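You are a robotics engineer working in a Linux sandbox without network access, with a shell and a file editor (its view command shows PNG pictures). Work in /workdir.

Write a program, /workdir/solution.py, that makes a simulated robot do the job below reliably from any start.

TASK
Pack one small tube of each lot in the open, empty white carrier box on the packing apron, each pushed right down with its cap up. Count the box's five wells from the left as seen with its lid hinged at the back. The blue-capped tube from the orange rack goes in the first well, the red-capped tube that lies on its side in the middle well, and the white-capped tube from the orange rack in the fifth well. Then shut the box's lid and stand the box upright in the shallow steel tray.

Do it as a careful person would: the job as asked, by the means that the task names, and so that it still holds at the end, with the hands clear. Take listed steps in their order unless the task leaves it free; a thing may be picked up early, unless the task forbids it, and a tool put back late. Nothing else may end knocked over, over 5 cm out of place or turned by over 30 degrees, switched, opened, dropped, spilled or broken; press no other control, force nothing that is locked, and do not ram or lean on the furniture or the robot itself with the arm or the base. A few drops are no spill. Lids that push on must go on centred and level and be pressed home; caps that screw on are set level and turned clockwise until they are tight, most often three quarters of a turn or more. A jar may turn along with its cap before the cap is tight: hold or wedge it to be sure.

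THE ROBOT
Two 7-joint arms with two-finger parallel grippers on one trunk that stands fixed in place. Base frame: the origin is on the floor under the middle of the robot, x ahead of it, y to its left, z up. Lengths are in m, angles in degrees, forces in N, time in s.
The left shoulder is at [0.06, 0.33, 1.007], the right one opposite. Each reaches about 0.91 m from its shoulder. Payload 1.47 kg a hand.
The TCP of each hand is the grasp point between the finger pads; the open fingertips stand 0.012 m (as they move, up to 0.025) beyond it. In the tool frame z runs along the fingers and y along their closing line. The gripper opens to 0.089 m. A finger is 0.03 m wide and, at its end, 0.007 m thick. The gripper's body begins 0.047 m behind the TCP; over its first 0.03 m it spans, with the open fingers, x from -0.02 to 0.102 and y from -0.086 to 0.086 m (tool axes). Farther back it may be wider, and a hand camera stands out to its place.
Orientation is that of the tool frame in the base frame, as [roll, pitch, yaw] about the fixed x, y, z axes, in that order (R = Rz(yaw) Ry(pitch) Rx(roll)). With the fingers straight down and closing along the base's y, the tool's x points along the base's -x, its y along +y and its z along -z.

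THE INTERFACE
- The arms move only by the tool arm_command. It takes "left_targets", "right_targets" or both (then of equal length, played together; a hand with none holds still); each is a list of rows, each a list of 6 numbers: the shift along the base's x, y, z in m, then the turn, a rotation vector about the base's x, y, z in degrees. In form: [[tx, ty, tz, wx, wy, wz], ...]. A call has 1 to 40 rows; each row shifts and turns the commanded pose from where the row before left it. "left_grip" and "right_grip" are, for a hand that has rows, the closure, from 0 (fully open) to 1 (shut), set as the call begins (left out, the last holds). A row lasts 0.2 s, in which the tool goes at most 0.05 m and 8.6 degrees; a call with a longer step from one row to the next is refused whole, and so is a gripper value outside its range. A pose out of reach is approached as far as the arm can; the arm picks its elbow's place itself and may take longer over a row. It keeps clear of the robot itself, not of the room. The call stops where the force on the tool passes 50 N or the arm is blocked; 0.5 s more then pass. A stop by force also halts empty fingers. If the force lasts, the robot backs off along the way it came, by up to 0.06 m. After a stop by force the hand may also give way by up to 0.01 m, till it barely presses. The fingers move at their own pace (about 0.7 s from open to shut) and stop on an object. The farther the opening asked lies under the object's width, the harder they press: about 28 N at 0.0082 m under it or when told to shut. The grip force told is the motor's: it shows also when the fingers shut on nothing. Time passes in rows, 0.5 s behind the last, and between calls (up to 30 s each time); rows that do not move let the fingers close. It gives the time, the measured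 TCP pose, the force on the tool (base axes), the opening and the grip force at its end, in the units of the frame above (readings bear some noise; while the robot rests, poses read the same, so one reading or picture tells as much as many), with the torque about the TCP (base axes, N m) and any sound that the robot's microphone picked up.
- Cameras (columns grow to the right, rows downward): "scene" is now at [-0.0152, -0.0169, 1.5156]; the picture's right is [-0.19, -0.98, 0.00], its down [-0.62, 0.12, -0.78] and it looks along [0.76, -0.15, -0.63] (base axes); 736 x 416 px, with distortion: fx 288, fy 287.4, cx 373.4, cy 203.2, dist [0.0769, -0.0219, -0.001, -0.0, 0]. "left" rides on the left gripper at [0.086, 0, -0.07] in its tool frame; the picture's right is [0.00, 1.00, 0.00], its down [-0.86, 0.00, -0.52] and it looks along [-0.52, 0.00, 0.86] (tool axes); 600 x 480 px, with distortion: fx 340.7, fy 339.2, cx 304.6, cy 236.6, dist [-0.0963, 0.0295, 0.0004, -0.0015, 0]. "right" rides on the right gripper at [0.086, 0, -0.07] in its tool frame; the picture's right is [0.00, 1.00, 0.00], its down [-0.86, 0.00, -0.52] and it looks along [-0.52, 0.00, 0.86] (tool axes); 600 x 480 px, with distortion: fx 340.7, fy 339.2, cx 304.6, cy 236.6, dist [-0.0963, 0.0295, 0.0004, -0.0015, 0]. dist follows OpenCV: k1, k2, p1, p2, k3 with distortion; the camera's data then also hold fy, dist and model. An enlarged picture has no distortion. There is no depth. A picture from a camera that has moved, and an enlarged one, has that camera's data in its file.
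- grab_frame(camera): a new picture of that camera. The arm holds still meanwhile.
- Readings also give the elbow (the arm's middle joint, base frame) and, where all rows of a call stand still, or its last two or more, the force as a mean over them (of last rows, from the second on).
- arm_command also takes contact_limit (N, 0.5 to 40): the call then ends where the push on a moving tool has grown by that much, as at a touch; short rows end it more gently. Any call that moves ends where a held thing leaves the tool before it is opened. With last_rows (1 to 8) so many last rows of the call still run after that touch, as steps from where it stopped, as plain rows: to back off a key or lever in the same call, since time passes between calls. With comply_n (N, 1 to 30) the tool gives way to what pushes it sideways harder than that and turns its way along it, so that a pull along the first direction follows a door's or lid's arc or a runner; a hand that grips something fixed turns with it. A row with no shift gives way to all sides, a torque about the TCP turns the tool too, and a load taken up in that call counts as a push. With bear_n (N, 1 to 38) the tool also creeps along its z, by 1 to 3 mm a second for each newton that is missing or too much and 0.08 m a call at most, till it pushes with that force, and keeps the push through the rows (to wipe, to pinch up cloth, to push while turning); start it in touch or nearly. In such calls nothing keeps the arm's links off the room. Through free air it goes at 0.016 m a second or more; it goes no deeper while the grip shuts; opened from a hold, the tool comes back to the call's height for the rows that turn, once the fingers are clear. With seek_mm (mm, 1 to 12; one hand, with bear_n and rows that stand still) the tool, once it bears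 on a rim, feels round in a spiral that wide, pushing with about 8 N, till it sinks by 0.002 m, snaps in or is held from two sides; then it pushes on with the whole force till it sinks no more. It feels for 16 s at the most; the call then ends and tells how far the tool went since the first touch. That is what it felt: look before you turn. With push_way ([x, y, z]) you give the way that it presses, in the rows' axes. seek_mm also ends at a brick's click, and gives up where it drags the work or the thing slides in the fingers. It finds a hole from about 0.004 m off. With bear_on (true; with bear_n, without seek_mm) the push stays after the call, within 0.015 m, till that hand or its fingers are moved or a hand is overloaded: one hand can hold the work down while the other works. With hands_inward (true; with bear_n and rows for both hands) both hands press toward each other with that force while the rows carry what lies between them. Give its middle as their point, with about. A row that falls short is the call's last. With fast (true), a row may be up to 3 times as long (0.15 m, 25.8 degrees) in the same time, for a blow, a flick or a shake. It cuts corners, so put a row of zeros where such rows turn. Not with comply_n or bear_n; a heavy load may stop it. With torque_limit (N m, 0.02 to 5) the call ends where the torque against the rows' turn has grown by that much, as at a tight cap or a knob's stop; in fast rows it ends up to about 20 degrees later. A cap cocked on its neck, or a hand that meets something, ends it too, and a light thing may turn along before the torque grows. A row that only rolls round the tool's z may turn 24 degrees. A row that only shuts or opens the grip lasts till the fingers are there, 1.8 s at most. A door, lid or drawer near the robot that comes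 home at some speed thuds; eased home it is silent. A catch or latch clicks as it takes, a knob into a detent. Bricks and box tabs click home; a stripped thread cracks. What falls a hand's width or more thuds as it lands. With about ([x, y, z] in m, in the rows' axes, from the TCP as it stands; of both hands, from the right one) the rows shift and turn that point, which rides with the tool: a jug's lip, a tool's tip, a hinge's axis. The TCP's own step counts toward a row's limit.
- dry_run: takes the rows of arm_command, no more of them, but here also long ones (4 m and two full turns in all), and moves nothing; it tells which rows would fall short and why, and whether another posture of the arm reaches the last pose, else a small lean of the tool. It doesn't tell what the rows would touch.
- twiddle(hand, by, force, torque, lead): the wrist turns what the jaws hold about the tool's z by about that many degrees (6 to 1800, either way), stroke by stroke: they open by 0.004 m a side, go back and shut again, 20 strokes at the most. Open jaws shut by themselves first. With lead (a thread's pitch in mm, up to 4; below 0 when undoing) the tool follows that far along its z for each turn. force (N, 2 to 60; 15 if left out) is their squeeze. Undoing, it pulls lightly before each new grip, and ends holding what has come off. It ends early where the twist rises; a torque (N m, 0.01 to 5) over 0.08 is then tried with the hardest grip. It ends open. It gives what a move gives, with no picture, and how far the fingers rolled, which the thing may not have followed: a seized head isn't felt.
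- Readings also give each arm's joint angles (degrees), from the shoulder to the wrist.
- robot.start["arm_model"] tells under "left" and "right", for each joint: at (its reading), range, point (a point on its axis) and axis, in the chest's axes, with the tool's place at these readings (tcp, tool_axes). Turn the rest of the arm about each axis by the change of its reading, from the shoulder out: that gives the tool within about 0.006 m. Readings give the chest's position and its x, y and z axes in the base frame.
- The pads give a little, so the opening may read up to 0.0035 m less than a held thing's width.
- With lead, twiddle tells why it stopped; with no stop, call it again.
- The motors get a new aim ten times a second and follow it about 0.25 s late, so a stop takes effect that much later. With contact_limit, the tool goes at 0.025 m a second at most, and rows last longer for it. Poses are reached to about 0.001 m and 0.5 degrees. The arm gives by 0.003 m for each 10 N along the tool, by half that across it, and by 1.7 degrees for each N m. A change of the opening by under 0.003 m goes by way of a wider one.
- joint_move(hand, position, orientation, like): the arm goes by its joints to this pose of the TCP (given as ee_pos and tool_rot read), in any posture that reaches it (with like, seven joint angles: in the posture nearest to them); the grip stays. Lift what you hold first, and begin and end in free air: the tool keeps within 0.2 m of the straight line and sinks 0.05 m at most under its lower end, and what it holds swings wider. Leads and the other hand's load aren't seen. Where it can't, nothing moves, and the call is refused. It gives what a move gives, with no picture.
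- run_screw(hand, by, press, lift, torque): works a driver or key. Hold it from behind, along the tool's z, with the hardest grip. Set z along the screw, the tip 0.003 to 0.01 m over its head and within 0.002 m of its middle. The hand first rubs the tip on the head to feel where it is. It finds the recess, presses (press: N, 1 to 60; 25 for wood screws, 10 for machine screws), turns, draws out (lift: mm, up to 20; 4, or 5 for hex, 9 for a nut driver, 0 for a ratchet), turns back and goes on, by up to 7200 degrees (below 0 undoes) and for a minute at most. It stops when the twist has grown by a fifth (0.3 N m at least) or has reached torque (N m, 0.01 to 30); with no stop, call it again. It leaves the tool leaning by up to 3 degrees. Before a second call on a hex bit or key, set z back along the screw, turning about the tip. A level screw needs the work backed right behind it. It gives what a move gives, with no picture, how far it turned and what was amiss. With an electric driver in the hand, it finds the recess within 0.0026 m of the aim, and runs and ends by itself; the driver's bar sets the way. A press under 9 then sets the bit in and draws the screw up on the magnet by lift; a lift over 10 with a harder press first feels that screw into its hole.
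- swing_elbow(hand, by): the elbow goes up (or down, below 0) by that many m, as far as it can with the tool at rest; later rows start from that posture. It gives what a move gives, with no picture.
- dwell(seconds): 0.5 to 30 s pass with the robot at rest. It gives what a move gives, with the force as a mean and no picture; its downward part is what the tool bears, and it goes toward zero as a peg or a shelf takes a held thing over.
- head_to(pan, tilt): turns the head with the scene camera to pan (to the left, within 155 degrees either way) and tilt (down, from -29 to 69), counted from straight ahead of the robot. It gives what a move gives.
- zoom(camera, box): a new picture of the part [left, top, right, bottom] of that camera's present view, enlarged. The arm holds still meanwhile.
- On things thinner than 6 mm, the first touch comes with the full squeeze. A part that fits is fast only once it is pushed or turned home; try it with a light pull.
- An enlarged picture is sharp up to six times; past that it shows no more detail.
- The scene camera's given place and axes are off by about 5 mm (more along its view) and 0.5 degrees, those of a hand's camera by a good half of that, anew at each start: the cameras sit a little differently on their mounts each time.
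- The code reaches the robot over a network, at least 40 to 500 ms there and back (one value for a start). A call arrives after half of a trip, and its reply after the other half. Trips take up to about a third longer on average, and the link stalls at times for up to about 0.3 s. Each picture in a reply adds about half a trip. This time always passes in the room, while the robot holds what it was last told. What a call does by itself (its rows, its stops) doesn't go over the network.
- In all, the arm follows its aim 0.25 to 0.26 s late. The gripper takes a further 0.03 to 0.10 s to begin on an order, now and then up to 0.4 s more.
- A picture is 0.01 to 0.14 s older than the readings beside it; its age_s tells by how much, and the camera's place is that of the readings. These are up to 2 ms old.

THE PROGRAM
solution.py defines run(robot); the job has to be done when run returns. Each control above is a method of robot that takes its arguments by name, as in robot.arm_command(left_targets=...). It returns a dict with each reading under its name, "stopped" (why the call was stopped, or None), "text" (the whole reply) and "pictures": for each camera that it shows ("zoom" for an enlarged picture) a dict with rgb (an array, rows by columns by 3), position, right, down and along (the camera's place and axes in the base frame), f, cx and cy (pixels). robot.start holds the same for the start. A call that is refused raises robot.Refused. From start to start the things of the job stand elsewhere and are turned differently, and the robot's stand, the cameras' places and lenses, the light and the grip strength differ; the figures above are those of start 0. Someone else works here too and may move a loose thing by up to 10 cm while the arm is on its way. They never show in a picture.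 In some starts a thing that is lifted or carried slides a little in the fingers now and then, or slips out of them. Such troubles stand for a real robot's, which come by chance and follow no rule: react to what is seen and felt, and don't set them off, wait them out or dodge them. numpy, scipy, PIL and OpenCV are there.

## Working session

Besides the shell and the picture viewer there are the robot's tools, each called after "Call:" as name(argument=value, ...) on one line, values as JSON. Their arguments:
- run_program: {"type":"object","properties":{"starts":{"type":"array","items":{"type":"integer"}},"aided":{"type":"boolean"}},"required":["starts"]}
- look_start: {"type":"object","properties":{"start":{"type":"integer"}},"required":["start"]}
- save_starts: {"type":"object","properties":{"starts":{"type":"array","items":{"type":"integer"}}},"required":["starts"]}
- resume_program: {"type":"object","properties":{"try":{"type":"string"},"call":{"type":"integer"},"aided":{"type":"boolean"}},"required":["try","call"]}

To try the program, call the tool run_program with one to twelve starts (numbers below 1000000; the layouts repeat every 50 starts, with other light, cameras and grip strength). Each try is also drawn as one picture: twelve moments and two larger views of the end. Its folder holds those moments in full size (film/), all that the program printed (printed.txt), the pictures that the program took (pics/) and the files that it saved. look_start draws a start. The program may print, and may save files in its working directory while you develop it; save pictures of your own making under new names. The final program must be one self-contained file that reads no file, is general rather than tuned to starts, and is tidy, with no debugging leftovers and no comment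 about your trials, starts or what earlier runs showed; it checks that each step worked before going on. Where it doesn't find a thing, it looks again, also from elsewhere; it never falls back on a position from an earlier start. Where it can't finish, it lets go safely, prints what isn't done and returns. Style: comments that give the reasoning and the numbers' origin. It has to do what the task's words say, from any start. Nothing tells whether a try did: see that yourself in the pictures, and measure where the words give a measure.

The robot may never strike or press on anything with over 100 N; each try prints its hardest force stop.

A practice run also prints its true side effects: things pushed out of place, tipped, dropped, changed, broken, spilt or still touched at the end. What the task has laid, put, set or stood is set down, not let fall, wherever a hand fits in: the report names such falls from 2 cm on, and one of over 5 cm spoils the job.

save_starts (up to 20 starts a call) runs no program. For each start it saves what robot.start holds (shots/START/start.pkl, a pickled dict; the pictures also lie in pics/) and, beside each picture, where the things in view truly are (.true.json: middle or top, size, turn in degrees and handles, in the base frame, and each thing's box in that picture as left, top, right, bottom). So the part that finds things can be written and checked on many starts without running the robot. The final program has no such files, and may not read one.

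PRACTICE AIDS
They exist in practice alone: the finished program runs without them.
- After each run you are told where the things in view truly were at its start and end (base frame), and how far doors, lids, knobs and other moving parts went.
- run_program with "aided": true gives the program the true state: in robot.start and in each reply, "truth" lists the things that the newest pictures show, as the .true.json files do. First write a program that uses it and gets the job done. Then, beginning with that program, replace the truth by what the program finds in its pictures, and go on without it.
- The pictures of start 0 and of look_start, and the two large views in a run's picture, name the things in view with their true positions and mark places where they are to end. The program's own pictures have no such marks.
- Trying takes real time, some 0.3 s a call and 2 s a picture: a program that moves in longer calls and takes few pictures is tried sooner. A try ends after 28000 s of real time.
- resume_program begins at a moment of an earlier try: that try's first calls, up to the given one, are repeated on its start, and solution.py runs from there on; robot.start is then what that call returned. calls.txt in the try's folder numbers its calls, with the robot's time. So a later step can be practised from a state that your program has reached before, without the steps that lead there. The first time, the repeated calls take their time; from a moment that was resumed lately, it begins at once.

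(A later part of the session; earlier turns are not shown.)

```bash
cd /workdir; ls; wc -l src/*.py; cat src/a_motion.py src/b_picture.py
```

```text
__pycache__
dev
p
pics
runs
say.txt
shots
solution.py
src
start0
summ.py
  468 src/a_motion.py
  245 src/b_picture.py
  227 src/c_things.py
  220 src/d_eyes.py
  472 src/e_job.py
 1632 total
"""Pack three tubes into the carrier box, shut its lid and stand it in the steel tray.

The two hand cameras find things by fitting their outlines to the edges in the pictures. The box
is first turned so that its lid leans away from the robot, in the reach of both hands. One hand
then brings each tube while the other watches its lower end and afterwards presses it down. Each
step is checked by sight or touch. If a check fails, the hands put down what they hold, look over
the whole apron again and go on from what they see.

Lengths are in m and angles in degrees, in the base frame unless a comment says otherwise.
"""
import copy
from collections import namedtuple
from functools import lru_cache
from itertools import islice

import cv2
import numpy as np
from scipy.optimize import least_squares
from scipy.sparse import coo_matrix
from scipy.sparse.csgraph import dijkstra
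from scipy.spatial.transform import Rotation

# The well for each cap colour, in the order in which the task names them.
WELLS = {"blue": 1, "red": 3, "white": 5}

UP = np.array([0.0, 0.0, 1.0])
BENCH = 0.82  # the table's nominal height; the cameras measure the true one

# From the robot's description: the gripper's opening, the hand camera's place and view in the
# tool frame, and the shoulders.
OPEN = 0.089
TCP = np.zeros(3)
CAMERA = np.array([0.0863, 0.0, -0.07])
SIGHT = np.array([-0.5168, 0.0, 0.856])
CAMERA_AXES = np.column_stack([[0, 1, 0], np.cross(SIGHT, [0, 1, 0]), SIGHT])
SHOULDER = {"left": np.array([0.06, 0.33, 1.007]), "right": np.array([0.06, -0.33, 1.007])}

# A joint that is this far from its limits leaves room for the small moves of a step.
EASY = 28


class Trouble(Exception):
    """A step did not work out; the job has to be taken up again from a fresh look."""


# ------------------------------------------------------------------------------------ geometry

def wrap(angle):
    return (angle + 180.0) % 360.0 - 180.0


def heading(yaw):
    return np.array([np.cos(np.radians(yaw)), np.sin(np.radians(yaw)), 0.0])


def bearing(v):
    return np.degrees(np.arctan2(v[..., 1], v[..., 0]))


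def turned(yaw):
    return np.column_stack([heading(yaw), heading(yaw + 90), UP])


def unit(v):
    return v / np.linalg.norm(v, axis=-1, keepdims=True)


def lattice(*ranges, step):
    """Points that fill the (low, high) ranges, ends included, at most step apart."""
    ticks = [np.linspace(a, b, int(np.ceil(abs(b - a) / step)) + 1) for a, b in ranges]
    return np.stack(np.meshgrid(*ticks, indexing="ij"), -1).reshape(-1, len(ranges))


def tool_axes(yaw, lean, roll=180.0):
    return Rotation.from_euler("xyz", [roll, -lean, yaw], degrees=True).as_matrix()


def tip_corner(width):
    """The corner of the fingertips that is lowest when the hand leans, in the tool frame.

    The 0.03 m wide fingers swing on links, so their tips stand 0.012 m beyond the TCP when open
    and up to 0.025 m on the way; a link of 0.055 m gives both figures.
    """
    return np.array([-0.015, 0.0, np.sqrt(0.055 ** 2 - (width / 2 - 0.009) ** 2) - 0.030])


def hand_parts(width):
    """Points that fill the hand's convex parts, in the tool frame (from the robot's description)."""
    half, tip = width / 2, tip_corner(width)[2]
    parts = [((-0.014, 0.014), (half, half + 0.007), (tip - 0.006, tip - 0.001)),  # fingertip
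             ((-0.015, 0.015), (half, half + 0.0125), (-0.02, tip - 0.006)),       # finger
             ((-0.02, 0.02), (half, half + 0.03), (-0.047, -0.02)),                # its links
             ((-0.02, 0.02), (0.0, half + 0.042), (-0.077, -0.047)),               # body
             ((0.02, 0.102), (0.0, 0.035), (-0.077, -0.047)),                      # camera
             ((-0.038, 0.1), (0.0, 0.06), (-0.17, -0.09)),                         # flange
             ((-0.045, 0.045), (0.0, 0.045), (-0.29, -0.17))]                      # wrist
    return [lattice(*part, step=0.022) * [1, side, 1] for part in parts for side in (1, -1)]


@lru_cache(maxsize=32)
def hand_shape(width):
    return np.vstack(hand_parts(width))


class Pose:
    """A pose of the tool with a level closing line, which puts a point of the tool frame at a place.

    The fingers point down at lean 0; with more lean they point ever more along the heading yaw.
    """

    def __init__(self, at, yaw, lean, point=TCP):
        self.yaw, self.lean = float(yaw), float(lean)
        self.axes = tool_axes(yaw, lean)
        self.tcp = np.asarray(at, float) - self.axes @ np.asarray(point, float)

    def moved(self, by):
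        return Pose(self.tcp + by, self.yaw, self.lean)

    def place(self, point):
        return self.tcp + np.asarray(point) @ self.axes.T


def viewpoint(target, yaw, lean, distance):
    """The pose from which the hand camera looks at target; it looks straight down at lean 31."""
    return Pose(target, yaw, lean, CAMERA + SIGHT * distance)


class Grasp(namedtuple("Grasp", "pose width thickness way", defaults=[UP])):
    """Where the tool takes a thing, how wide the fingers come, how thick it is, and the way back out."""

    def off(self, back, up=0.0):
        return self.pose.moved(self.way * back + UP * up)

    def shape(self):
        """The room that the hand needs as it closes in."""
        return np.vstack([self.off(back).place(hand_shape(self.width)) for back in (0.0, 0.03)])


class Block:
    """An upright cuboid, given by the middle of its underside."""

    def __init__(self, foot, yaw, size):
        self.foot, self.axes, self.size = foot, turned(yaw), np.array(size)

    def shape(self):
        ranges = zip(self.size * [-0.5, -0.5, 0], self.size * [0.5, 0.5, 1])
        return self.foot + lattice(*ranges, step=0.02) @ self.axes.T

    def gap(self, points):
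        outside = np.abs((points - self.foot) @ self.axes) - self.size * [0.5, 0.5, 1.0]
        return np.linalg.norm(np.maximum(outside, 0), axis=-1)


def clearance(points, blocks):
    """The least distance between a cloud of points (or each of many clouds) and the blocks."""
    return np.min([block.gap(points).min(-1, initial=1.0) for block in blocks], axis=0, initial=1.0)


# ------------------------------------------------------------------------------------ the arms

class Link:
    """Passes calls to the robot and keeps the newest readings."""

    def __init__(self, robot):
        self.robot, self.reply, self.at_rest = robot, robot.start, True

    def call(self, control, **arguments):
        try:
            reply = getattr(self.robot, control)(**arguments)
        except self.robot.Refused as refusal:
            raise Trouble(f"{control} was refused: {refusal}") from None
        if "left_ee_pos" in reply:
            self.reply, self.at_rest = reply, control == "dwell"
        return reply


class Arm:
    """An arm's joints, by the robot's own model.

    The robot follows rows with the least motion of its joints. Doing the same here foretells them
    to a degree or two, and so shows whether rows would wind the arm up against a limit.
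    """

    def __init__(self, model, chest):
        self.at, self.range = np.array(model["at"]), np.array(model["range"])
        self.points, self.hinges = np.add(model["point"], chest), unit(np.array(model["axis"]))
        self.tcp, self.axes = np.add(model["tcp"], chest), np.transpose(model["tool_axes"])
        # The elbow is to stay about as high as the shoulder or higher, and is straight at 25.
        self.range[1], self.range[3, 0] = (-105, 105), 25

    def forward(self, joints):
        """The tool's place and axes, and the Jacobian, in which a radian of turn counts as 0.3 m."""
        turn, shift, points, hinges = np.eye(3), np.zeros(3), [], []
        turns = Rotation.from_rotvec(self.hinges * (joints - self.at)[:, None], degrees=True).as_matrix()
        for point, hinge, own in zip(self.points, self.hinges, turns):
            points.append(turn @ point + shift)
            hinges.append(turn @ hinge)
            turn, shift = turn @ own, shift + turn @ (point - own @ point)
        tcp = turn @ self.tcp + shift
        return tcp, turn @ self.axes, np.hstack([np.cross(hinges, tcp - points), np.multiply(hinges, 0.3)]).T

    def follow(self, joints, tcp, axes):
        """The joints that damped least squares lead to from these, or None if the tool falls short."""
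        for _ in range(25):
            at, now, jacobian = self.forward(joints)
            miss = np.r_[tcp - at, 0.3 * Rotation.from_matrix(axes @ now.T).as_rotvec()]
            if np.linalg.norm(miss) < 0.001:
                return joints
            change = np.degrees(jacobian.T @ np.linalg.solve(jacobian @ jacobian.T + 1e-4 * np.eye(6), miss))
            joints = joints + change / max(1, np.abs(change).max() / 15)
        return None

    def ease(self, joints, way):
        """How many degrees the joints have to spare along a way, counted up to EASY.

        A joint that whirls round by 60 in one row is passing a singularity, and has none.
        """
        least = EASY
        for tcp, axes in way:
            before, joints = joints, self.follow(joints, tcp, axes)
            if joints is None:
                return -np.inf
            least = min(least, *(joints - self.range[:, 0]), *(self.range[:, 1] - joints), *(60 - np.abs(joints - before)))
        return least


class Hand:
    """One arm with its gripper and camera."""

    def __init__(self, link, name):
        self.link, self.name = link, name
        self.arm = Arm(link.reply["arm_model"][name], link.reply["chest position"])
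        self.side = 1 if name == "left" else -1
        self.lens = link.reply["pictures"][name]
        # How the camera truly sits on its mount: a shift and a rotation vector in its own axes.
        self.mount, self.calibrated = np.zeros(6), False
        self.offsets = []   # the camera's told place less the one that the TCP's reading gives
        self.steel = None   # the apron's colour in this camera, which serves as its white balance
        self.holds = None   # the opening at which the fingers took hold of something

    def reading(self, key):
        return self.link.reply[f"{self.name}_{key}"]

    @property
    def tcp(self):
        return np.array(self.reading("ee_pos"), float)

    @property
    def axes(self):
        return Rotation.from_euler("xyz", self.reading("tool_rot"), degrees=True).as_matrix()

    @property
    def pose(self):
        _, pitch, yaw = self.reading("tool_rot")
        return Pose(self.tcp, yaw, -pitch)

    @property
    def opening(self):
        return self.reading("opening")

    def place(self, point):
        return self.tcp + np.asarray(point) @ self.axes.T

    def radial(self, at):
        """The bearing of a place from this arm's shoulder."""
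        return bearing(at - SHOULDER[self.name])

    def twist(self, pose):
        """The heading relative to the arm: about the last joint's angle, which ends at 175."""
        return wrap(pose.yaw - self.radial(pose.tcp))

    def swing(self, start, end):
        """The turn between two poses, taken the way round that does not cross that joint's end."""
        return self.twist(end) - self.twist(start) + wrap(self.radial(end.tcp) - self.radial(start.tcp))

    def slack(self, tcp, axes):
        """How much reach is left at a pose.

        By the arm's model the wrist's centre lies 0.247 m behind the TCP and 0.076 m off the
        tool's axis, and can be up to 0.648 m from the shoulder.
        """
        arm = tcp - 0.247 * axes[:, 2] - SHOULDER[self.name]
        along = arm @ axes[:, 2]
        across = np.linalg.norm(arm - along[..., None] * axes[:, 2], axis=-1) - 0.076
        return 0.648 - np.hypot(along, across)

    def reaches(self, *poses):
        # The margins are twice the arm model's error, and a sixth of a right angle.
        return all(self.slack(p.tcp, p.axes) > 0.012 and abs(self.twist(p)) < 162 for p in poses)

    def send(self, rows, width=None, touch=None):
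        """Play rows; tells whether they ended at a touch of that many N."""
        for k in range(0, len(rows), 40):
            call = {f"{self.name}_targets": np.array(rows[k:k + 40], float).tolist()}
            if width is not None:
                call[f"{self.name}_grip"] = float(np.clip(1 - width / OPEN, 0, 1))
            if touch is not None:
                call["contact_limit"] = touch
            stop = self.link.call("arm_command", **call)["stopped"] or ""
            # The pads give by 0.0035 m at most, so fingers that close farther are empty.
            if self.holds is not None and ("left the tool" in stop or self.opening < self.holds - 0.0045):
                self.holds = None
                raise Trouble(f"the {self.name} hand lost what it held")
            if stop and (touch is None or "as was asked" not in stop):
                raise Trouble(f"the {self.name} arm was stopped: {stop}")
            if stop:
                return True
        return False

    def grip(self, thickness, squeeze):
        self.send([np.zeros(6)], max(0.0, thickness - squeeze))
        if not thickness - 0.004 < self.opening < thickness + 0.002:
            raise Trouble(f"the {self.name} fingers stopped at {self.opening:.4f} m, not {thickness} m")
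        self.holds = self.opening

    def release(self, width):
        self.holds = None
        self.send([np.zeros(6)], width)

    def shift(self, by, step=0.01, touch=None):
        n = max(1, int(np.ceil(np.linalg.norm(by) / step)))
        return self.send([np.r_[by, 0, 0, 0] / n] * n, touch=touch)

    def way(self, start, poses, step=0.035, turn=8.0, point=TCP, roll=0.0):
        """The tool's place and axes for each row, with a point of it going in straight lines.

        A row goes at most step and turn, within the interface's 0.05 m and 8.6 degrees.
        """
        for end in poses:
            swing, tilt, a, b = self.swing(start, end), end.lean - start.lean, start.place(point), end.place(point)
            length, angle = np.linalg.norm(b - a), np.hypot(swing, tilt) + abs(roll)
            sweep = length + np.radians(angle) * np.linalg.norm(point)
            n = max(1, int(np.ceil(max(length / step, angle / turn, sweep / 0.04))))
            for s in np.arange(1, n + 1) / n:
                axes = tool_axes(start.yaw + s * swing, start.lean + s * tilt, 180 + (1 - s) * roll)
                tcp = a + s * (b - a) - axes @ point
                if s < 1:
                    # Half way through a turn the wrist may be out of reach; bend the way inward.
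                    tcp = tcp + heading(self.radial(tcp)) * min(0.0, self.slack(tcp, axes) - 0.008)
                yield tcp, axes
            start, roll = end, 0.0

    def go(self, *poses, width=None, touch=None, **manner):
        """Move through the poses; tells whether it ended at a touch."""
< truncated lines 363-446 >
...k]) / cell), int((high[k] - a[k]) / cell) + 1) for k in (0, 1))
    places = np.full((len(turns), len(levels), len(xs), len(ys), 3), table)
    places[..., 0], places[..., 1] = xs[:, None], ys

    # A cell's toll grows with its height, its nearness to things and to the table's edge, and
    # over things, into which the load could fall. A toll of 1000 bars the cell.
    above = clearance(places[0, 0, :, :, None], blocks) < 0.01
    shape = np.vstack([load, hand_shape(hand.opening)])
    toll = np.zeros(places.shape[:-1])
    for i, (yaw, lean) in enumerate(turns):
        axes = tool_axes(yaw, lean)
        offsets = (shape - point) @ axes.T
        for j, level in enumerate(levels):
            at = places[i, j]
            at[..., 2] += max(level - offsets[:len(load), 2].min(), 0.008 - offsets[:, 2].min())
            gap = clearance(at[:, :, None] + offsets[at[0, 0, 2] + offsets[:, 2] < table + 0.1], blocks)
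            tcp = at - axes @ point
            strained = (hand.slack(tcp, axes) < 0.012) | (np.abs(wrap(yaw - hand.radial(tcp))) > 166)
            toll[i, j] = (1 + 4 * j + 6 * np.clip(1 - gap / 0.02, 0, 1) + 5 * above
                          + 20 * np.clip(1 - (at[..., 0] - edge) / 0.14, 0, None) ** 2
                          + 1000 * (strained | (gap < 0.005)))

    index = np.arange(toll.size).reshape(toll.shape)
    moves = [(i, 0, k, m) for i in (0, 1) for k in (-1, 0, 1) for m in (-1, 0, 1) if i or k or m]
    links = []
    for move in moves + [(0, 1, 0, 0), (0, -1, 0, 0)]:
        here = tuple(slice(max(0, -d), n - max(0, d)) for d, n in zip(move, toll.shape))
        there = tuple(slice(max(0, d), n - max(0, -d)) for d, n in zip(move, toll.shape))
        cost = (toll[here] + toll[there]) * np.linalg.norm(move)
        links.append([cost.ravel(), index[here].ravel(), index[there].ravel()])
    cost, tail, head = (np.concatenate(column) for column in zip(*links))
    graph = coo_matrix((cost, (tail, head)), (toll.size, toll.size)).tocsr()
    first, last = (index[i].ravel()[np.linalg.norm(places[i] - p, axis=-1).argmin()] for i, p in ((0, a), (-1, b)))
    _, before = dijkstra(graph, indices=first, return_predecessors=True)
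    way = [last]
    while way[-1] != first:
        way.append(before[way[-1]])
    if (toll.ravel()[way[1:-1]] > 1000).any():
        raise Trouble("there is no clear way to carry it")
    nodes = [np.unravel_index(node, toll.shape) for node in reversed(way[1:])]
    return [Pose(places[node], *turns[node[0]], point) for node in nodes] + [goal]


# ------------------------------------------------------------------------------------ pictures

# Weights on the logarithms of red, green and blue that make each colour stand out from steel.
# White shows best in the blue channel, which is dark in the orange rack.
TINTS = {"red": (1, -0.5, -0.5), "blue": (-0.5, -0.5, 1), "white": (0, 0, 1), "orange": (0.3, 0.7, -1)}


def through_lens(lens, p):
    """The pixels, as complex numbers column + i row, of points in the camera's axes."""
    # Far outside the view the distortion's polynomial would fold points back in.
    x, y = (np.clip(p[..., k] / np.maximum(p[..., 2], 1e-3), -1.6, 1.6) for k in (0, 1))
    if np.any(lens.get("dist", 0)):
        k1, k2, p1, p2, k3 = lens["dist"]
        r = x * x + y * y
        radial = 1 + r * (k1 + r * (k2 + r * k3))
        x, y = (x * radial + 2 * p1 * x * y + p2 * (r + 2 * x * x),
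                y * radial + p1 * (r + 2 * y * y) + 2 * p2 * x * y)
    return x * lens["f"] + lens["cx"] + 1j * (y * lens.get("fy", lens["f"]) + lens["cy"])


class Picture:
    """A hand camera's picture, with the camera's place and the parts that the hands hide."""

    def __init__(self, data, hand, hands):
        self.lens, self.hand = data, hand
        # In logarithms a step means the same in any light; the 12 keeps down the grain in the dark.
        self.colours = np.log(np.asarray(data["rgb"], np.float32) + 12)
        self.light = np.log(np.mean(data["rgb"], -1, dtype=np.float32) + 12)
        # The hands move by the TCP's readings, so the camera's place is made to agree with them.
        self.given_at = data["position"] - np.median(hand.offsets, axis=0)
        self.given_axes = Rotation.from_matrix(np.column_stack([data["right"], data["down"], data["along"]])).as_matrix()
        self.clear = np.ones(self.light.shape, np.float32)
        for other in hands:
            for part in hand_parts(other.opening):
                self.hide(other.place(part), 0.002)

    def tinted(self, tint):
        other = copy.copy(self)
        other.light = self.colours @ np.float32(TINTS[tint])
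        return other

    def without(self, blocks):
        other = copy.copy(self)
        other.clear = self.clear.copy()
        for block in blocks:
            other.hide(block.shape(), 0.003)
        return other

    def frame(self, mount=None):
        mount = self.hand.mount if mount is None else mount
        return self.given_at + self.given_axes @ mount[:3], self.given_axes @ cv2.Rodrigues(mount[3:])[0]

    @property
    def eye(self):
        return self.frame()[0]

    def scale(self, points):
        """Pixels to the metre at these points."""
        return self.lens["f"] / ((points - self.given_at) @ self.given_axes[:, 2])

    def project(self, points, mount=None):
        at, axes = self.frame(mount)
        return through_lens(self.lens, (points - at) @ axes)

    def normals(self, points, tangents):
        """The pixels of points on an outline, and the directions across the outline there."""
        pixels = self.project(points)
        along = self.project(points + 0.001 * tangents) - pixels
        return pixels, 1j * along / (np.abs(along) + 1e-9)

    def read(self, image, points):
        return sample(image, self.project(points)[:, None])[:, 0]

    def shows(self, points):
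        return self.read(self.clear, points) > 0.99

    def colour(self, points):
        """The colour at these points, relative to the apron's."""
        return np.median(self.read(self.colours, points), axis=0) - self.hand.steel

    def hide(self, points, margin):
        # Parts beside or behind the lens cannot be projected and are not in view.
        scale = self.scale(points)
        if (scale > 0).all() and scale.max() < self.lens["f"] / 0.025:
            pixels = self.project(points)
            hull = cv2.convexHull(np.column_stack([pixels.real, pixels.imag]).astype(np.int32))
            cv2.fillConvexPoly(self.clear, hull, 0)
            cv2.polylines(self.clear, [hull], True, 0, int(2 * margin * scale.mean()) + 1)


def sample(image, pixels):
    """The image's values at an array of pixels, in parts, as remap takes under 32768 rows."""
    rows = pixels.reshape(-1, pixels.shape[-1]).astype(np.complex64)
    parts = [cv2.remap(image, np.ascontiguousarray(part.real), np.ascontiguousarray(part.imag), cv2.INTER_LINEAR)
             for part in np.array_split(rows, len(rows) // 30000 + 1)]
    return np.concatenate(parts).reshape(pixels.shape + image.shape[2:])


def blurred(image, sigma):
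    return cv2.GaussianBlur(image, (0, 0), float(sigma))


def steps(image, sigma):
    """The gradient as complex numbers, times sigma sqrt(2 pi), so that an edge reads as its height."""
    down, right = np.gradient(blurred(image, sigma))
    return (right + 1j * down).astype(np.complex64) * np.float32(2.5 * sigma)


def planes(field):
    return np.dstack([field.real, field.imag]).astype(np.float32)


# ------------------------------------------------------------------------------------ outlines
# An outline has a row for each of its points: the place, the tangent, and a sign that is 1 where
# the picture is brighter to the right of the tangent, -1 where it is darker, and 0 where either
# may be. A pose of an outline is x, y, z and yaw.

def line(a, b, count, sign=0):
    a, b = np.array(a, float), np.array(b, float)
    points = a + (np.arange(count)[:, None] + 0.5) / count * (b - a)
    return np.column_stack([points, np.tile(np.r_[unit(b - a), sign], (count, 1))])


def rectangle(length, width, height, corner=0.0, sign=0):
    a, b = length / 2, width / 2
    half = np.vstack([line((corner - a, -b, height), (a - corner, -b, height), 16, sign),
                      line((a, corner - b, height), (a, b - corner, height), 12, sign)])
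    return np.vstack([half, half * [-1, -1, 1, -1, -1, 1, 1]])


def arc(centre, outward, radius, eye):
    """The half of a bright cylinder's end that belongs to its silhouette."""
    sight = centre - eye
    side = unit(np.cross(outward, sight) + 1e-9)
    bulge = np.cross(outward, side) * np.copysign(1, outward @ sight)
    angles = (np.arange(14)[:, None] + 0.5) / 14 * np.pi
    return np.column_stack([centre + radius * (np.sin(angles) * bulge + np.cos(angles) * side),
                            np.cos(angles) * bulge - np.sin(angles) * side, np.ones(14)])


def flanks(a, b, radius, eye):
    """The two straight sides of a bright cylinder's silhouette."""
    side = radius * unit(np.cross(b - a, a - eye) + 1e-9)
    return np.vstack([line(a + side, b + side, 8, 1), line(b - side, a - side, 8, 1)])


def cylinder(a, b, radius, eye):
    return np.vstack([arc(a, unit(a - b), radius, eye), arc(b, unit(b - a), radius, eye), flanks(a, b, radius, eye)])


def placed(edges, poses):
    """An outline's points and tangents at one pose or many."""
    poses = np.asarray(poses, float)[..., None, :]
    turn = np.exp(1j * np.radians(poses[..., 3]))
    point, tangent = ((edges[:, k] + 1j * edges[:, k + 1]) * turn for k in (0, 3))
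    flat = np.zeros(point.shape)
    return (np.stack([point.real, point.imag, edges[:, 2] + flat], -1) + poses[..., :3],
            np.stack([tangent.real, tangent.imag, edges[:, 5] + flat], -1))


def agreement(picture, edges, poses, play):
    """For each pose, from -1 to 1, how well the outline runs along the picture's edges, within play."""
    faint = 0.08  # steps well over this, a few times the grain, all count alike
    scale = np.median(picture.scale(poses[:, :3] + edges[0, 2] * UP))
    spread, fine = max(0.8, 0.7 * play * scale), max(0.8, 0.0004 * scale)
    wide, sharp = steps(picture.light, spread), steps(picture.light, fine)
    signed = planes(wide / np.hypot(np.abs(wide), 2 * faint) * picture.clear)
    # Squaring doubles the gradient's angle, so the two sides of a thin line add up when blurred.
    unsigned = blurred(planes(sharp ** 2 / (np.abs(sharp) ** 2 + faint ** 2) * picture.clear), spread)
    fields = np.dstack([signed, np.tanh(unsigned * np.hypot(1, 0.7 * spread / fine))]).astype(np.float32)
    scores = []
    for part in np.array_split(poses, len(poses) // 4000 + 1):
        pixels, normals = picture.normals(*placed(edges, part))
        found = sample(fields, pixels).view(np.complex64)
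        scores.append(np.where(edges[:, 6] == 0, (found[..., 1] * normals.conj() ** 2).real,
                               (found[..., 0] * normals.conj()).real * edges[:, 6]).mean(-1))
    return np.concatenate(scores)


def search(sights, places, yaw, span, play, finest=0.0006):
    """Poses and their scores, best first, for outlines in pictures (sights are pairs of the two).

    All places are tried with all turns within span of yaw; then the best poses are tried again
    on ever finer grids.
    """
    # This turn, for each metre of play, moves the outline's far end by 1.5 times the play.
    turn = np.degrees(1.5 / max(np.linalg.norm(edges[:, :2], axis=1).max() for _, edges in sights))
    yaws = yaw + lattice((-span, span), step=turn * play)
    poses = np.column_stack([np.repeat(places, len(yaws), 0), np.tile(yaws, (len(places), 1))])
    scores = np.mean([agreement(picture, edges[::2], poses, play) for picture, edges in sights], axis=0)
    while play > finest:
        play /= 2
        nearby = lattice((-1, 1), (-1, 1), (0, 0), (-1, 1) if span else (0, 0), step=1) * [1, 1, 0, 0.7 * turn] * play
        poses = (poses[np.argsort(scores)[-150:], None] + nearby).reshape(-1, 4)
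        scores = np.mean([agreement(picture, edges, poses, play) for picture, edges in sights], axis=0)
    return poses[np.argsort(-scores)], -np.sort(-scores)


def matches(picture, edges, pose, reach):
    """The points of an outline that have an edge of the picture within reach, and where it lies."""
    points, tangents = placed(edges, pose)
    pixels, normals = picture.normals(points, tangents)
    scale = picture.scale(points)
    field = planes(steps(picture.light, max(0.8, 0.00025 * np.median(scale))))
    ticks = np.linspace(-1, 1, 41)
    ladder = pixels[:, None] + (normals * np.maximum(reach * scale, 1.5))[:, None] * ticks
    # Three ladders side by side even out the grain.
    across = np.mean([sample(field, ladder + (1j * normals * scale * side)[:, None]).view(np.complex64)[..., 0]
                      for side in (-0.0006, 0, 0.0006)], axis=0) * normals.conj()[:, None]
    rise = np.where(edges[:, 6:] == 0, np.abs(across.real), edges[:, 6:] * across.real)
    before, here, after = rise[:, :-2], rise[:, 1:-1], rise[:, 2:]
    # An edge is a step of 5 % or more that runs the outline's way; nearer ones are preferred.
    peaks = (here > before) & (here >= after) & (here > 0.05) & (here > 1.5 * np.abs(across.imag[:, 1:-1]))
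    best = np.arange(len(edges)), (peaks * here * (1.2 - ticks[1:-1] ** 2)).argmax(1)
    between = 0.5 * (before[best] - after[best]) / np.minimum(before[best] - 2 * here[best] + after[best], -1e-9)
    found = ladder[:, 1:-1][best] + (ladder[:, 1] - ladder[:, 0]) * np.clip(between, -1, 1)
    seen = peaks[best] & (sample(picture.clear, found[None])[0] > 0.99)
    return picture, edges[seen], found[seen], (normals * scale)[seen]


def robust(misses, slack, soft):
    """The change, expected within slack, that makes the misses least; those over soft count little."""
    def residuals(change):
        errors = misses(change * slack) / soft
        return np.r_[np.sign(errors) * np.sqrt(np.log1p(errors ** 2)), change]

    return least_squares(residuals, np.zeros(len(slack)), max_nfev=40).x * slack


def fit(sights, guess, slack):
    """The pose that lays outlines best on the edges, and the share of their points that lie on one."""
    pose = guess = np.array(guess, float)
    for reach in (0.0015, 0.0007):
        pairs = [matches(picture, edges, pose, reach) for picture, edges in sights]

        def misses(change):
            return np.concatenate([((picture.project(placed(edges, guess + change)[0]) - found) / normals).real
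                                   for picture, edges, found, normals in pairs])

        pose = guess + robust(misses, np.array(slack), max(0.0002, 0.2 * reach))
    # Points that a hand hides are excused, but only up to three in ten.
    shown = np.concatenate([picture.shows(placed(edges, pose)[0]) for picture, edges in sights])
    return pose, np.sum(np.abs(misses(pose - guess)) < 0.6 * reach) / max(shown.sum(), 0.7 * len(shown))
```

```bash
cd /workdir; cat src/c_things.py
```

```text
# ------------------------------------------------------------------------------------ the things
# Their sizes are measured on enlarged pictures of them. The colour bounds lie half way between
# the colours that they tell apart.

class Thing:
    """Something on the apron, given by the middle of its underside and the heading of its x axis.

    SIZE is its bounding block and VIEW the width of a picture that shows it well. SPAN is how far
    it can be turned either way before it looks the same, PLAY how coarsely it may be searched for.
    What is carried goes at one of its LEVELS over the table, with the fingers asked to shut
    SQUEEZE under its thickness; they come down on it slowly over the last DIVE.
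    """

    SPAN, PLAY = 90, 0.004

    def __init__(self, foot, yaw, name):
        self.foot, self.yaw, self.name = np.array(foot, float), float(wrap(yaw)), name
        self.axes = turned(yaw)

    def at(self, foot, yaw):
        return type(self)(foot, yaw, self.name)

    def place(self, points):
        return self.foot + np.asarray(points) @ self.axes.T

    def local(self, points):
        return (points - self.foot) @ self.axes

    @property
    def crown(self):
        return self.foot + UP * self.SIZE[2]

    def blocks(self):
        return [Block(self.foot, self.yaw, self.SIZE)]

    def shape(self):
        return np.vstack([block.shape() for block in self.blocks()])

    def sights(self, picture):
        """Pairs of a picture, in the tint that shows it best, and an outline to be sought there."""
        return [(picture, self.EDGES)]

    def exact_sights(self, picture):
        return self.sights(picture)

    def looks_right(self, picture):
        """Whether more than the outline fits."""
        return True

    def hunt(self, pictures, reach, span, depth=0.0):
        """The likeliest pose within reach, span and depth of this one, and its score."""
        places = self.foot + lattice((-reach, reach), (-reach, reach), (-depth, depth), step=1.5 * self.PLAY)
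        sights = [sight for picture in pictures for sight in self.sights(picture)]
        poses, scores = search(sights, places, self.yaw, min(span, self.SPAN), self.PLAY)
        return self.at(poses[0, :3], poses[0, 3]), scores[0]

    def refined(self, pictures, depth=0.0):
        """The exact pose near this one, and the share of the outline that is seen there."""
        sights = [sight for picture in pictures for sight in self.exact_sights(picture)]
        pose, share = fit(sights, np.r_[self.foot, self.yaw], (0.005, 0.005, depth, 5 * (self.SPAN > 0)))
        return self.at(pose[:3], pose[3]), share


class Rack(Thing):
    SIZE, VIEW = (0.136, 0.058, 0.022), 0.22
    HOLES = lattice((-0.052, 0.052), (-0.013, 0.013), (0.003, 0.003), step=0.0261)

    def sights(self, picture):
        return [(picture.tinted("orange"), rectangle(*self.SIZE, sign=-1))]


class Tray(Thing):
    SIZE, VIEW, PLAY = (0.130, 0.090, 0.016), 0.24, 0.005
    EDGES = rectangle(0.127, 0.087, 0.015, corner=0.012)  # the rim's crest, without the round corners
    FLOOR = 0.004

    def contains(self, points):
        """Whether points are over the flat part of the floor."""
        return (np.abs(self.local(points)[..., :2]) < [0.056, 0.036]).all(-1)

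    def walls(self):
        return [Block(self.place(np.multiply(middle, side)), self.yaw, size) for side in (1, -1)
                for middle, size in (((0.0605, 0, 0), (0.009, 0.09, 0.016)), ((0, 0.0405, 0), (0.13, 0.009, 0.016)))]


class ShutBox(Thing):
    SIZE, VIEW = (0.080, 0.022, 0.052), 0.15
    EDGES = rectangle(*SIZE)
    # It is carried just clear of the table, of the tray's rim and the rack, or of anything.
    LEVELS, SQUEEZE, DIVE = (0.012, 0.034, 0.065), 0.006, 0.025

    def looks_right(self, picture):
        # The lid is blank, where open wells or the tray's rim show steps of 20 % and more.
        lid = self.place(lattice((-0.035, 0.035), (-0.007, 0.007), (0.052, 0.052), step=0.001))
        marks = np.abs(steps(picture.light, max(1, 0.0004 * picture.scale(self.crown))))
        return np.percentile(picture.read(marks, lid), 99) < 0.12

    def grasps(self):
        """Across its thickness, with the fingertips down to its middle and well over the tray's rim."""
        return [Grasp(Pose(self.place([0, 0, 0.028]), self.yaw + turn, lean, (0, 0, 0.025)), 0.045, 0.022)
                for turn in (0, 180) for lean in (15, 30)]


class Box(Thing):
    """The open box. Its x runs from the first well to the fifth, and the lid is hinged toward +y."""

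    SIZE, VIEW, SPAN = (0.080, 0.022, 0.051), 0.15, 180
    # The rim's inner edge at the front and the ends, then the tip of the lid's flap, the fold
    # between flap and lid, and the lid's two sides.
    RIM = np.vstack([line((-0.0395, -0.0105, 0.051), (0.0395, -0.0105, 0.051), 20, 1),
                     line((-0.0395, 0.0105, 0.051), (-0.0395, -0.0105, 0.051), 10, 1),
                     line((0.0395, -0.0105, 0.051), (0.0395, 0.0105, 0.051), 10, 1)])
    FLAP = line((0.034, 0.0135, 0.0739), (-0.034, 0.0135, 0.0739), 12, 1)
    EDGES = np.vstack([RIM, FLAP, line((0.04, 0.0218, 0.07), (-0.04, 0.0218, 0.07), 8),
                       line((0.04, 0.0106, 0.051), (0.04, 0.0218, 0.07), 4),
                       line((-0.04, 0.0106, 0.051), (-0.04, 0.0218, 0.07), 4)])
    LEVELS, SQUEEZE, DIVE = (0.007, 0.026, 0.06), 0.006, 0.025

    def well(self, colour, height):
        return self.place([0.015 * (WELLS[colour] - 3), 0, height])

    def blocks(self):
        return super().blocks() + [Block(self.place([0, 0.017, 0.051]), self.yaw, (0.080, 0.012, 0.024))]

    def exact_sights(self, picture):
        # The lid tells the front from the back, but it can bend.
        return [(picture, self.RIM)]

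    def looks_right(self, picture):
        # The machine's nests and the rack's front have a like outline, but are black and orange.
        flap = picture.colour(self.place(self.FLAP[:, :3] + [0, 0.004, -0.002]))
        inside = picture.colour(self.place(self.RIM[:20, :3] + [0, 0.003, 0]))
        return flap.mean() > -0.6 and max(flap @ TINTS["orange"], inside @ TINTS["orange"]) < 0.35

    def views(self, hand, slant=0):
        """Poses for looking at it from straight above and from four sides; slant spares reach."""
        sides = ((0, 32, 0.22), (-75, 45, 0.18), (-38, 12, 0.18), (38, 12, 0.18), (75, 45, 0.18))
        return [viewpoint(self.crown, hand.radial(self.foot) + turn * (1 - slant / 120), lean + slant, distance)
                for turn, lean, distance in sides]

    def side_grasp(self, end):
        """Across the thickness at one end (-1 or 1), coming in so flat that it passes under the lid."""
        pose = Pose(self.place([0.02 * end, 0, 0.03]), self.yaw + 90 + 90 * end, 55, (0.015, 0, 0.024))
        return Grasp(pose, 0.045, 0.022, -pose.axes[:, 2])

    def grasps(self):
        """From above by both ends, which the open fingers just span, or else from the side."""
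        return [Grasp(Pose(self.place([0, -0.004, 0.034]), self.yaw + turn, lean, (0, 0, 0.013)), OPEN, 0.080)
                for turn in (90, -90) for lean in (0, 12, -12, 25)] + [self.side_grasp(-1), self.side_grasp(1)]


class Tube(Thing):
    """A tube, named by its cap's colour. It is 0.047 long and 0.010 thick; its cap 0.0083 and 0.0126."""

    PLAY = 0.002
    # It is carried clear of the table, the rack, the box's rim or the lid, with the full squeeze.
    LEVELS, SQUEEZE, DIVE = (0.012, 0.031, 0.061, 0.09), 0.013, 0.012
    WIDTH = 0.032  # the fingers come with 0.01 to spare on each side of the cap

    @property
    def ends(self):
        return self.place([self.TOP, self.BOTTOM])

    def along(self, distance):
        return self.TOP + distance * unit(self.BOTTOM - self.TOP)

    def sights(self, picture):
        return [(picture.tinted(self.name), cylinder(self.TOP, self.along(0.0083), 0.0063, self.local(picture.eye)))]

    def looks_right(self, picture):
        colour = picture.colour(self.place(self.CAP + lattice((-0.003, 0.003), (-0.003, 0.003), (0, 0), step=0.002)))
        red, blue = colour @ TINTS["red"], colour @ TINTS["blue"]
        return self.name == ("red" if red > 0.45 else "blue" if blue > 0.135 else "white" if blue > -0.1 else None)


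# A tube that is to be packed is held by its cap at 30 degrees to the fingers. It then hangs from
# a corner of their tips, and the hand stays clear of the open lid as the tube goes down.

class StandingTube(Tube):
    SIZE, VIEW, SPAN = (0.013, 0.013, 0.047), 0.07, 0
    TOP, BOTTOM = np.array([0, 0, 0.047]), np.zeros(3)
    CAP = np.array([0, 0, 0.0425])  # where the cap's colour is read
    UPRIGHT = 30                    # the hand's lean at which the held tube stands upright

    def cap_grasps(self, hand):
        return [Grasp(Pose(self.crown, hand.radial(self.foot) + turn, 30, (0.008, 0, 0.0165)), self.WIDTH, 0.013)
                for turn in (-8, 30, -45)]


class LyingTube(Tube):
    """Its x runs from the cap to the bottom."""

    SIZE, VIEW, SPAN = (0.047, 0.013, 0.013), 0.10, 180
    TOP, BOTTOM = np.array([-0.0235, 0, 0.0066]), np.array([0.0235, 0, 0.0051])
    CAP, UPRIGHT = np.array([-0.0195, 0, 0.012]), -30

    def sights(self, picture):
        # The clear body and a white cap can be brighter or darker than the steel, and the label may
        # face down. So it is the silhouette that counts, whichever way its edges step.
        eye, (tinted, cap) = self.local(picture.eye), super().sights(picture)[0]
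        body = np.vstack([flanks(self.along(0.012), self.along(0.029), 0.0049, eye),
                          flanks(self.along(0.029), self.BOTTOM, 0.0049, eye),
                          arc(self.BOTTOM, unit(self.BOTTOM - self.TOP), 0.0048, eye)])
        body[:, 6] = 0
        cap[:, 6] *= self.name != "white"
        return [(tinted, cap), (picture, body)]

    def hunt(self, pictures, reach, span, depth=0.0):
        # The silhouette changes as the tube turns, so each eighth of a turn gets its own.
        sectors = (self.at(self.foot, self.yaw + turn) for turn in range(0, 2 * span, 45))
        return max((Thing.hunt(tube, pictures, reach, min(span, 23), depth) for tube in sectors), key=lambda found: found[1])

    def cap_grasps(self, hand):
        # The hand will stand the tube up by leaning back 90 degrees while it turns toward the
        # robot. The wrist can follow that if the cap points roughly to this hand's own side.
        pose = Pose(self.place([-0.016, 0, 0]), self.yaw, 60, tip_corner(self.WIDTH))
        return [Grasp(pose, self.WIDTH, 0.013)] if 35 < -hand.side * hand.twist(pose) < 125 else []

    def grasps(self):
        """To lay it down in another place or direction: across the body, or else by both ends."""
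        across = [Grasp(Pose(self.place([x, 0, 0]), self.yaw + turn, lean, tip_corner(self.WIDTH)), self.WIDTH, 0.011)
                  for lean in (0, 20, 40) for x, turn in ((-0.008, 0), (0.017, 180))]
        # With a corner of the fingers at its ends, it can be taken from alongside a wall, or from afar.
        return across + [Grasp(Pose(self.foot - heading(yaw) * back, yaw, lean, tip_corner(0.062)), 0.062, 0.047)
                         for lean, back in ((20, 0.003), (45, 0), (65, -0.002)) for yaw in (self.yaw + 90, self.yaw - 90)]
```

```bash
cd /workdir; cat src/d_eyes.py
```

```text
# ------------------------------------------------------------------------------------ the scene

# Shares of an outline that lie on edges. A thing shows 0.7 or more of its own; clutter and
# look-alikes stay under LIKELY as a rule, and well under SURE.
LIKELY, SURE = 0.6, 0.75


class Scene:
    """What the hand cameras have found on the apron."""

    def __init__(self, link, hands):
        self.link, self.hands = link, hands
        self.table = BENCH  # until study_box has measured it
        self.edge = None    # the x of its front edge
        self.things = {}

    def blocks(self, *but):
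        return [block for name, thing in self.things.items() if name not in but for block in thing.blocks()]

    def fixtures(self, front=0.0):
        """The strip where the machine's low nests stand: from 0.31 behind the edge, or from that x."""
        return Block(np.array([max(front, self.edge + 0.31) + 0.1, 0, self.table]), 0, (0.2, 2.0, 0.024))

    def obstacles(self, thing, *but):
        """What fingers must keep off as they take a thing, which may lie in the tray or on the rack."""
        blocks = self.blocks(thing.name, "tray", *but) + self.things["tray"].walls()
        if thing.foot[2] < self.table + 0.002:
            blocks.append(self.fixtures(thing.shape()[:, 0].max() + 0.005))
        return [block for block in blocks if block.foot[2] + block.size[2] > thing.foot[2] + 0.001]

    def apron(self, front, back, step, sides=(-0.52, 0.34)):
        """Places on the table, from so far to so far behind its edge; the apron's width by default."""
        return lattice((self.edge + front, self.edge + back), sides, (self.table, self.table), step=step)

    def look(self, hand, at=None, width=None):
        """A whole picture, or an enlarged one that is so wide at that place."""
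        if not self.link.at_rest:
            # A picture is older than its readings, so the arm has to be quite still.
            self.link.call("dwell", seconds=0.5)
        if at is None:
            data = self.link.call("grab_frame", camera=hand.name)["pictures"][hand.name]
        else:
            ahead = (at - hand.place(CAMERA)) @ hand.axes @ CAMERA_AXES
            middle, whole = through_lens(hand.lens, ahead), np.array(hand.lens["rgb"].shape[1::-1])
            size = whole * np.clip(width / ahead[2] * hand.lens["f"] / whole[0], 1 / 6, 1)
            corner = np.clip([middle.real, middle.imag] - size / 2, 0, whole - size)
            box = np.r_[corner, corner + size].astype(int).tolist()
            data = self.link.call("zoom", camera=hand.name, box=box)["pictures"]["zoom"]
        hand.offsets.append(data["position"] - hand.place(CAMERA))
        picture = Picture(data, hand, self.hands)
        if hand.steel is None:
            hand.steel = np.median(picture.colours[picture.clear > 0], axis=0)
        return picture

    def recognise(self, hands, thing, reach, span):
        """Look closely for a thing near where it is expected; gives it and its share."""
        pictures = [self.look(hand, thing.crown, thing.VIEW) for hand in hands]
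        # Until its mount is known, a camera may be some 0.006 nearer or farther than it is told.
        depth = 0.0 if hands[0].calibrated else 0.006
        found, share = thing.hunt(pictures, reach, span, depth)[0].refined(pictures, depth)
        share *= found.looks_right(pictures[0])
        return found.at(np.r_[found.foot[:2], thing.foot[2]], found.yaw), share

    def confirm(self, name, *hands, reach=0.009):
        """Measure a known thing again; someone may have moved it."""
        found, share = self.recognise(hands, self.things[name], reach, 10)
        if share < LIKELY:
            raise Trouble(f"the {name}{' tube' * (name in WELLS)} is not seen where it should be")
        self.things[name] = found
        return found

    def find_edge(self, pictures):
        """The table's front edge: a long step across the view from the dark floor to bright steel."""
        places = lattice((0.3, 0.65), (0, 0), (self.table, self.table), step=0.004)
        edge = line((0, -0.35, 0), (0, 0.25, 0), 80, 1)
        poses, scores = search([(picture, edge) for picture in pictures], places, 0, 0, 0.004, finest=0.004)
        return poses[0, 0] if scores[0] > 0.1 else None

    def hints(self, kind, name, places, pictures):
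        """Each picture's four likeliest poses of a thing among the places, with the hand that sees it."""
        hints = []
        for picture in pictures:
            # Bare steel is smooth and need not be searched.
            crowns = places + UP * kind.SIZE[2]
            busy = blurred(np.abs(steps(picture.light, 1)), 0.35 * kind.SIZE[1] * np.median(picture.scale(crowns)))
            worth = places[picture.shows(crowns) & (picture.read(busy, crowns) > 0.035)]
            if not len(worth):
                continue
            thing = kind(worth.mean(0), 0, name)
            poses, scores = search(thing.sights(picture), worth, 0, kind.SPAN, kind.PLAY, finest=kind.PLAY)
            for _ in range(4):
                if len(poses) and scores[0] > 0.25:
                    foot = poses[0, :3]
                    if kind is not Tray and "tray" in self.things and self.things["tray"].contains(foot):
                        foot = foot + UP * Tray.FLOOR
                    hints.append((scores[0], picture.hand, thing.at(foot, poses[0, 3])))
                    apart = np.linalg.norm(poses[:, :2] - poses[0, :2], axis=1) > 0.02
                    poses, scores = poses[apart], scores[apart]
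        return [hint[1:] for hint in sorted(hints, key=lambda hint: -hint[0])]

    def candidates(self, name, kinds, depth, pictures):
        """Hints for each kind in turn; the later searches are only made if they are asked for."""
        if name not in WELLS:
            for kind in kinds:
                # The rack's place is behind the apron, in line with the machine's fixtures.
                places = self.apron(0.01, 0.43 if kind is Rack else depth, 1.5 * kind.PLAY)
                yield from self.hints(kind, name, places, pictures)
            return
        rack, tray = self.things.get("rack"), self.things.get("tray")
        at_rack = []
        if rack and name != "red":
            # These tubes come from the rack, and one that has slipped may lie on top of it.
            holes = rack.HOLES[:, None] + lattice((-0.006, 0.006), (-0.006, 0.006), (0, 0), step=0.003)
            top = lattice((-0.068, 0.068), (-0.029, 0.029), (rack.SIZE[2],) * 2, step=0.003)
            nearest = min(self.hands, key=lambda hand: np.linalg.norm(hand.tcp - rack.foot))
            closer = [self.look(nearest, rack.crown, rack.VIEW)]
            yield from self.hints(StandingTube, name, rack.place(holes.reshape(-1, 3)), closer)
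            at_rack = [(LyingTube, name, rack.place(top), closer)]
        # A tube's edges are fainter than those of the things around it, so these are masked.
        known = self.blocks("tray", name) + (tray.walls() if tray else [])
        places, bare = self.apron(0.01, depth, 0.003), [picture.without(known) for picture in pictures]
        for question in [(kind, name, places, bare) for kind in kinds] + at_rack:
            yield from self.hints(*question)

    def lookouts(self):
        """Pictures from one place after another, and how far behind the table's edge to search them.

        Both hands look down from side by side, high enough to see the whole apron. The fingers
        hide a part of it, so they look from three places, and ever farther back: the machine's
        fixtures begin 0.29 behind the edge. At last one hand looks behind the box.
        """
        for x, y, depth in ((0.53, -0.06, 0.255), (0.45, -0.11, 0.3), (0.60, -0.01, 0.36)):
            for hand in self.hands:
                hand.release(OPEN)
                hand.swing_to(Pose([x, y + 0.19 * hand.side, self.table + 0.28], 0, 40))
            yield [self.look(hand) for hand in self.hands], depth
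        box = self.things.get("box")
        if isinstance(box, Box):
            hand, other = self.by_reach(box)
            other.park()
            for view in filter(hand.reaches, box.views(hand)[1:]):
                hand.fly(view)
                yield [self.look(hand)], 0.36

    def by_reach(self, thing):
        """Both hands, the one whose shoulder is nearer to the thing first."""
        return sorted(self.hands, key=lambda hand: np.linalg.norm(thing.foot - SHOULDER[hand.name]))

    def survey(self, boxes, tubes):
        """Find the rack, the tray, the box (as one of these kinds) and these tubes afresh."""
        wanted = {"rack": [Rack], "tray": [Tray], "box": boxes}
        wanted.update({name: [LyingTube, StandingTube] for name in WELLS if name in tubes})
        self.things, shares = {}, dict.fromkeys(wanted, LIKELY)
        for pictures, depth in self.lookouts():
            self.edge = self.edge or self.find_edge(pictures)
            for name, kinds in wanted.items():
                if self.edge is None or shares[name] >= SURE:
                    continue
                for hand, hint in self.candidates(name, kinds, depth, pictures):
                    found, share = self.recognise([hand], hint, 0.012, 180)
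                    if share > shares[name]:
                        self.things[name], shares[name] = found, share
                    if share >= SURE:
                        break
            if min(shares.values()) >= SURE:
                return
        missing = [name + " tube" * (name in WELLS) for name in wanted if name not in self.things]
        if missing:
            raise Trouble("not found: " + ", ".join(missing))

    def study_box(self, hand):
        """Look at the open box from all round, to learn its pose and how this camera sits on its mount.

        A tube has only about 0.001 to spare in its well, and the mount is off by several times
        that. Its error turns with the hand while the box stays, so the views tell them apart.
        """
        box, pictures = self.things["box"], []
        for views in zip(*(box.views(hand, slant) for slant in (0, 10, 20, 30))):
            for view in list(filter(hand.reaches, views))[:1]:
                hand.fly(view)
                pictures.append(self.look(hand, box.crown, box.VIEW))
        if len(pictures) < 3:
            raise Trouble("the box stands too far away to be looked at from all sides")

        # One view can mistake the side of the hinge, on which the wells' order depends; all vote.
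        readings = [[box.at(box.foot, box.yaw + flip).hunt([picture], 0.012, 10, 0.006) for picture in pictures]
                    for flip in (0, 180)]
        seen = [found for found, _ in max(readings, key=lambda reading: sum(score for _, score in reading))]

        # The unknowns are the box's pose and the mount, the latter with the errors told for it.
        # Once one hand has measured the table's height, it holds for the other too.
        first = not any(other.calibrated for other in self.hands)
        slack = np.array([0.01, 0.01, 0.01 if first else 0.0003, 5, 0.003, 0.003, 0.005, 0.006, 0.006, 0.006])
        corners = Box.RIM[[0, 19, 20, 39]]
        for _ in range(2):  # the second pass mends a view that had locked on a wrong edge
            pixels = [picture.project(one.refined([picture], 0.01)[0].place(corners[:, :3]))
                      for picture, one in zip(pictures, seen)]
            guess = np.r_[seen[0].foot[:2], self.table, seen[0].yaw]

            def misses(change):
                points = placed(corners, guess + change[:4])[0]
                errors = np.concatenate([(picture.project(points, change[4:]) - at) / picture.scale(points)
                                         for picture, at in zip(pictures, pixels)])
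                return np.r_[errors.real, errors.imag]

            change = robust(misses, slack, 0.0002)
            pose, hand.mount = guess + change[:4], change[4:]
            seen = [box.at(pose[:3], pose[3])] * len(pictures)
        box, share = seen[0].refined(pictures)
        hand.calibrated = share >= LIKELY
        if not hand.calibrated:
            hand.mount = np.zeros(6)
            raise Trouble("the views of the box do not agree")
        if first:
            rise = UP * (box.foot[2] - self.table)
            self.things = {name: thing.at(thing.foot + rise, thing.yaw) for name, thing in self.things.items()}
            self.table = box.foot[2]
        self.things["box"] = box.at(np.r_[box.foot[:2], self.table], box.yaw)
```

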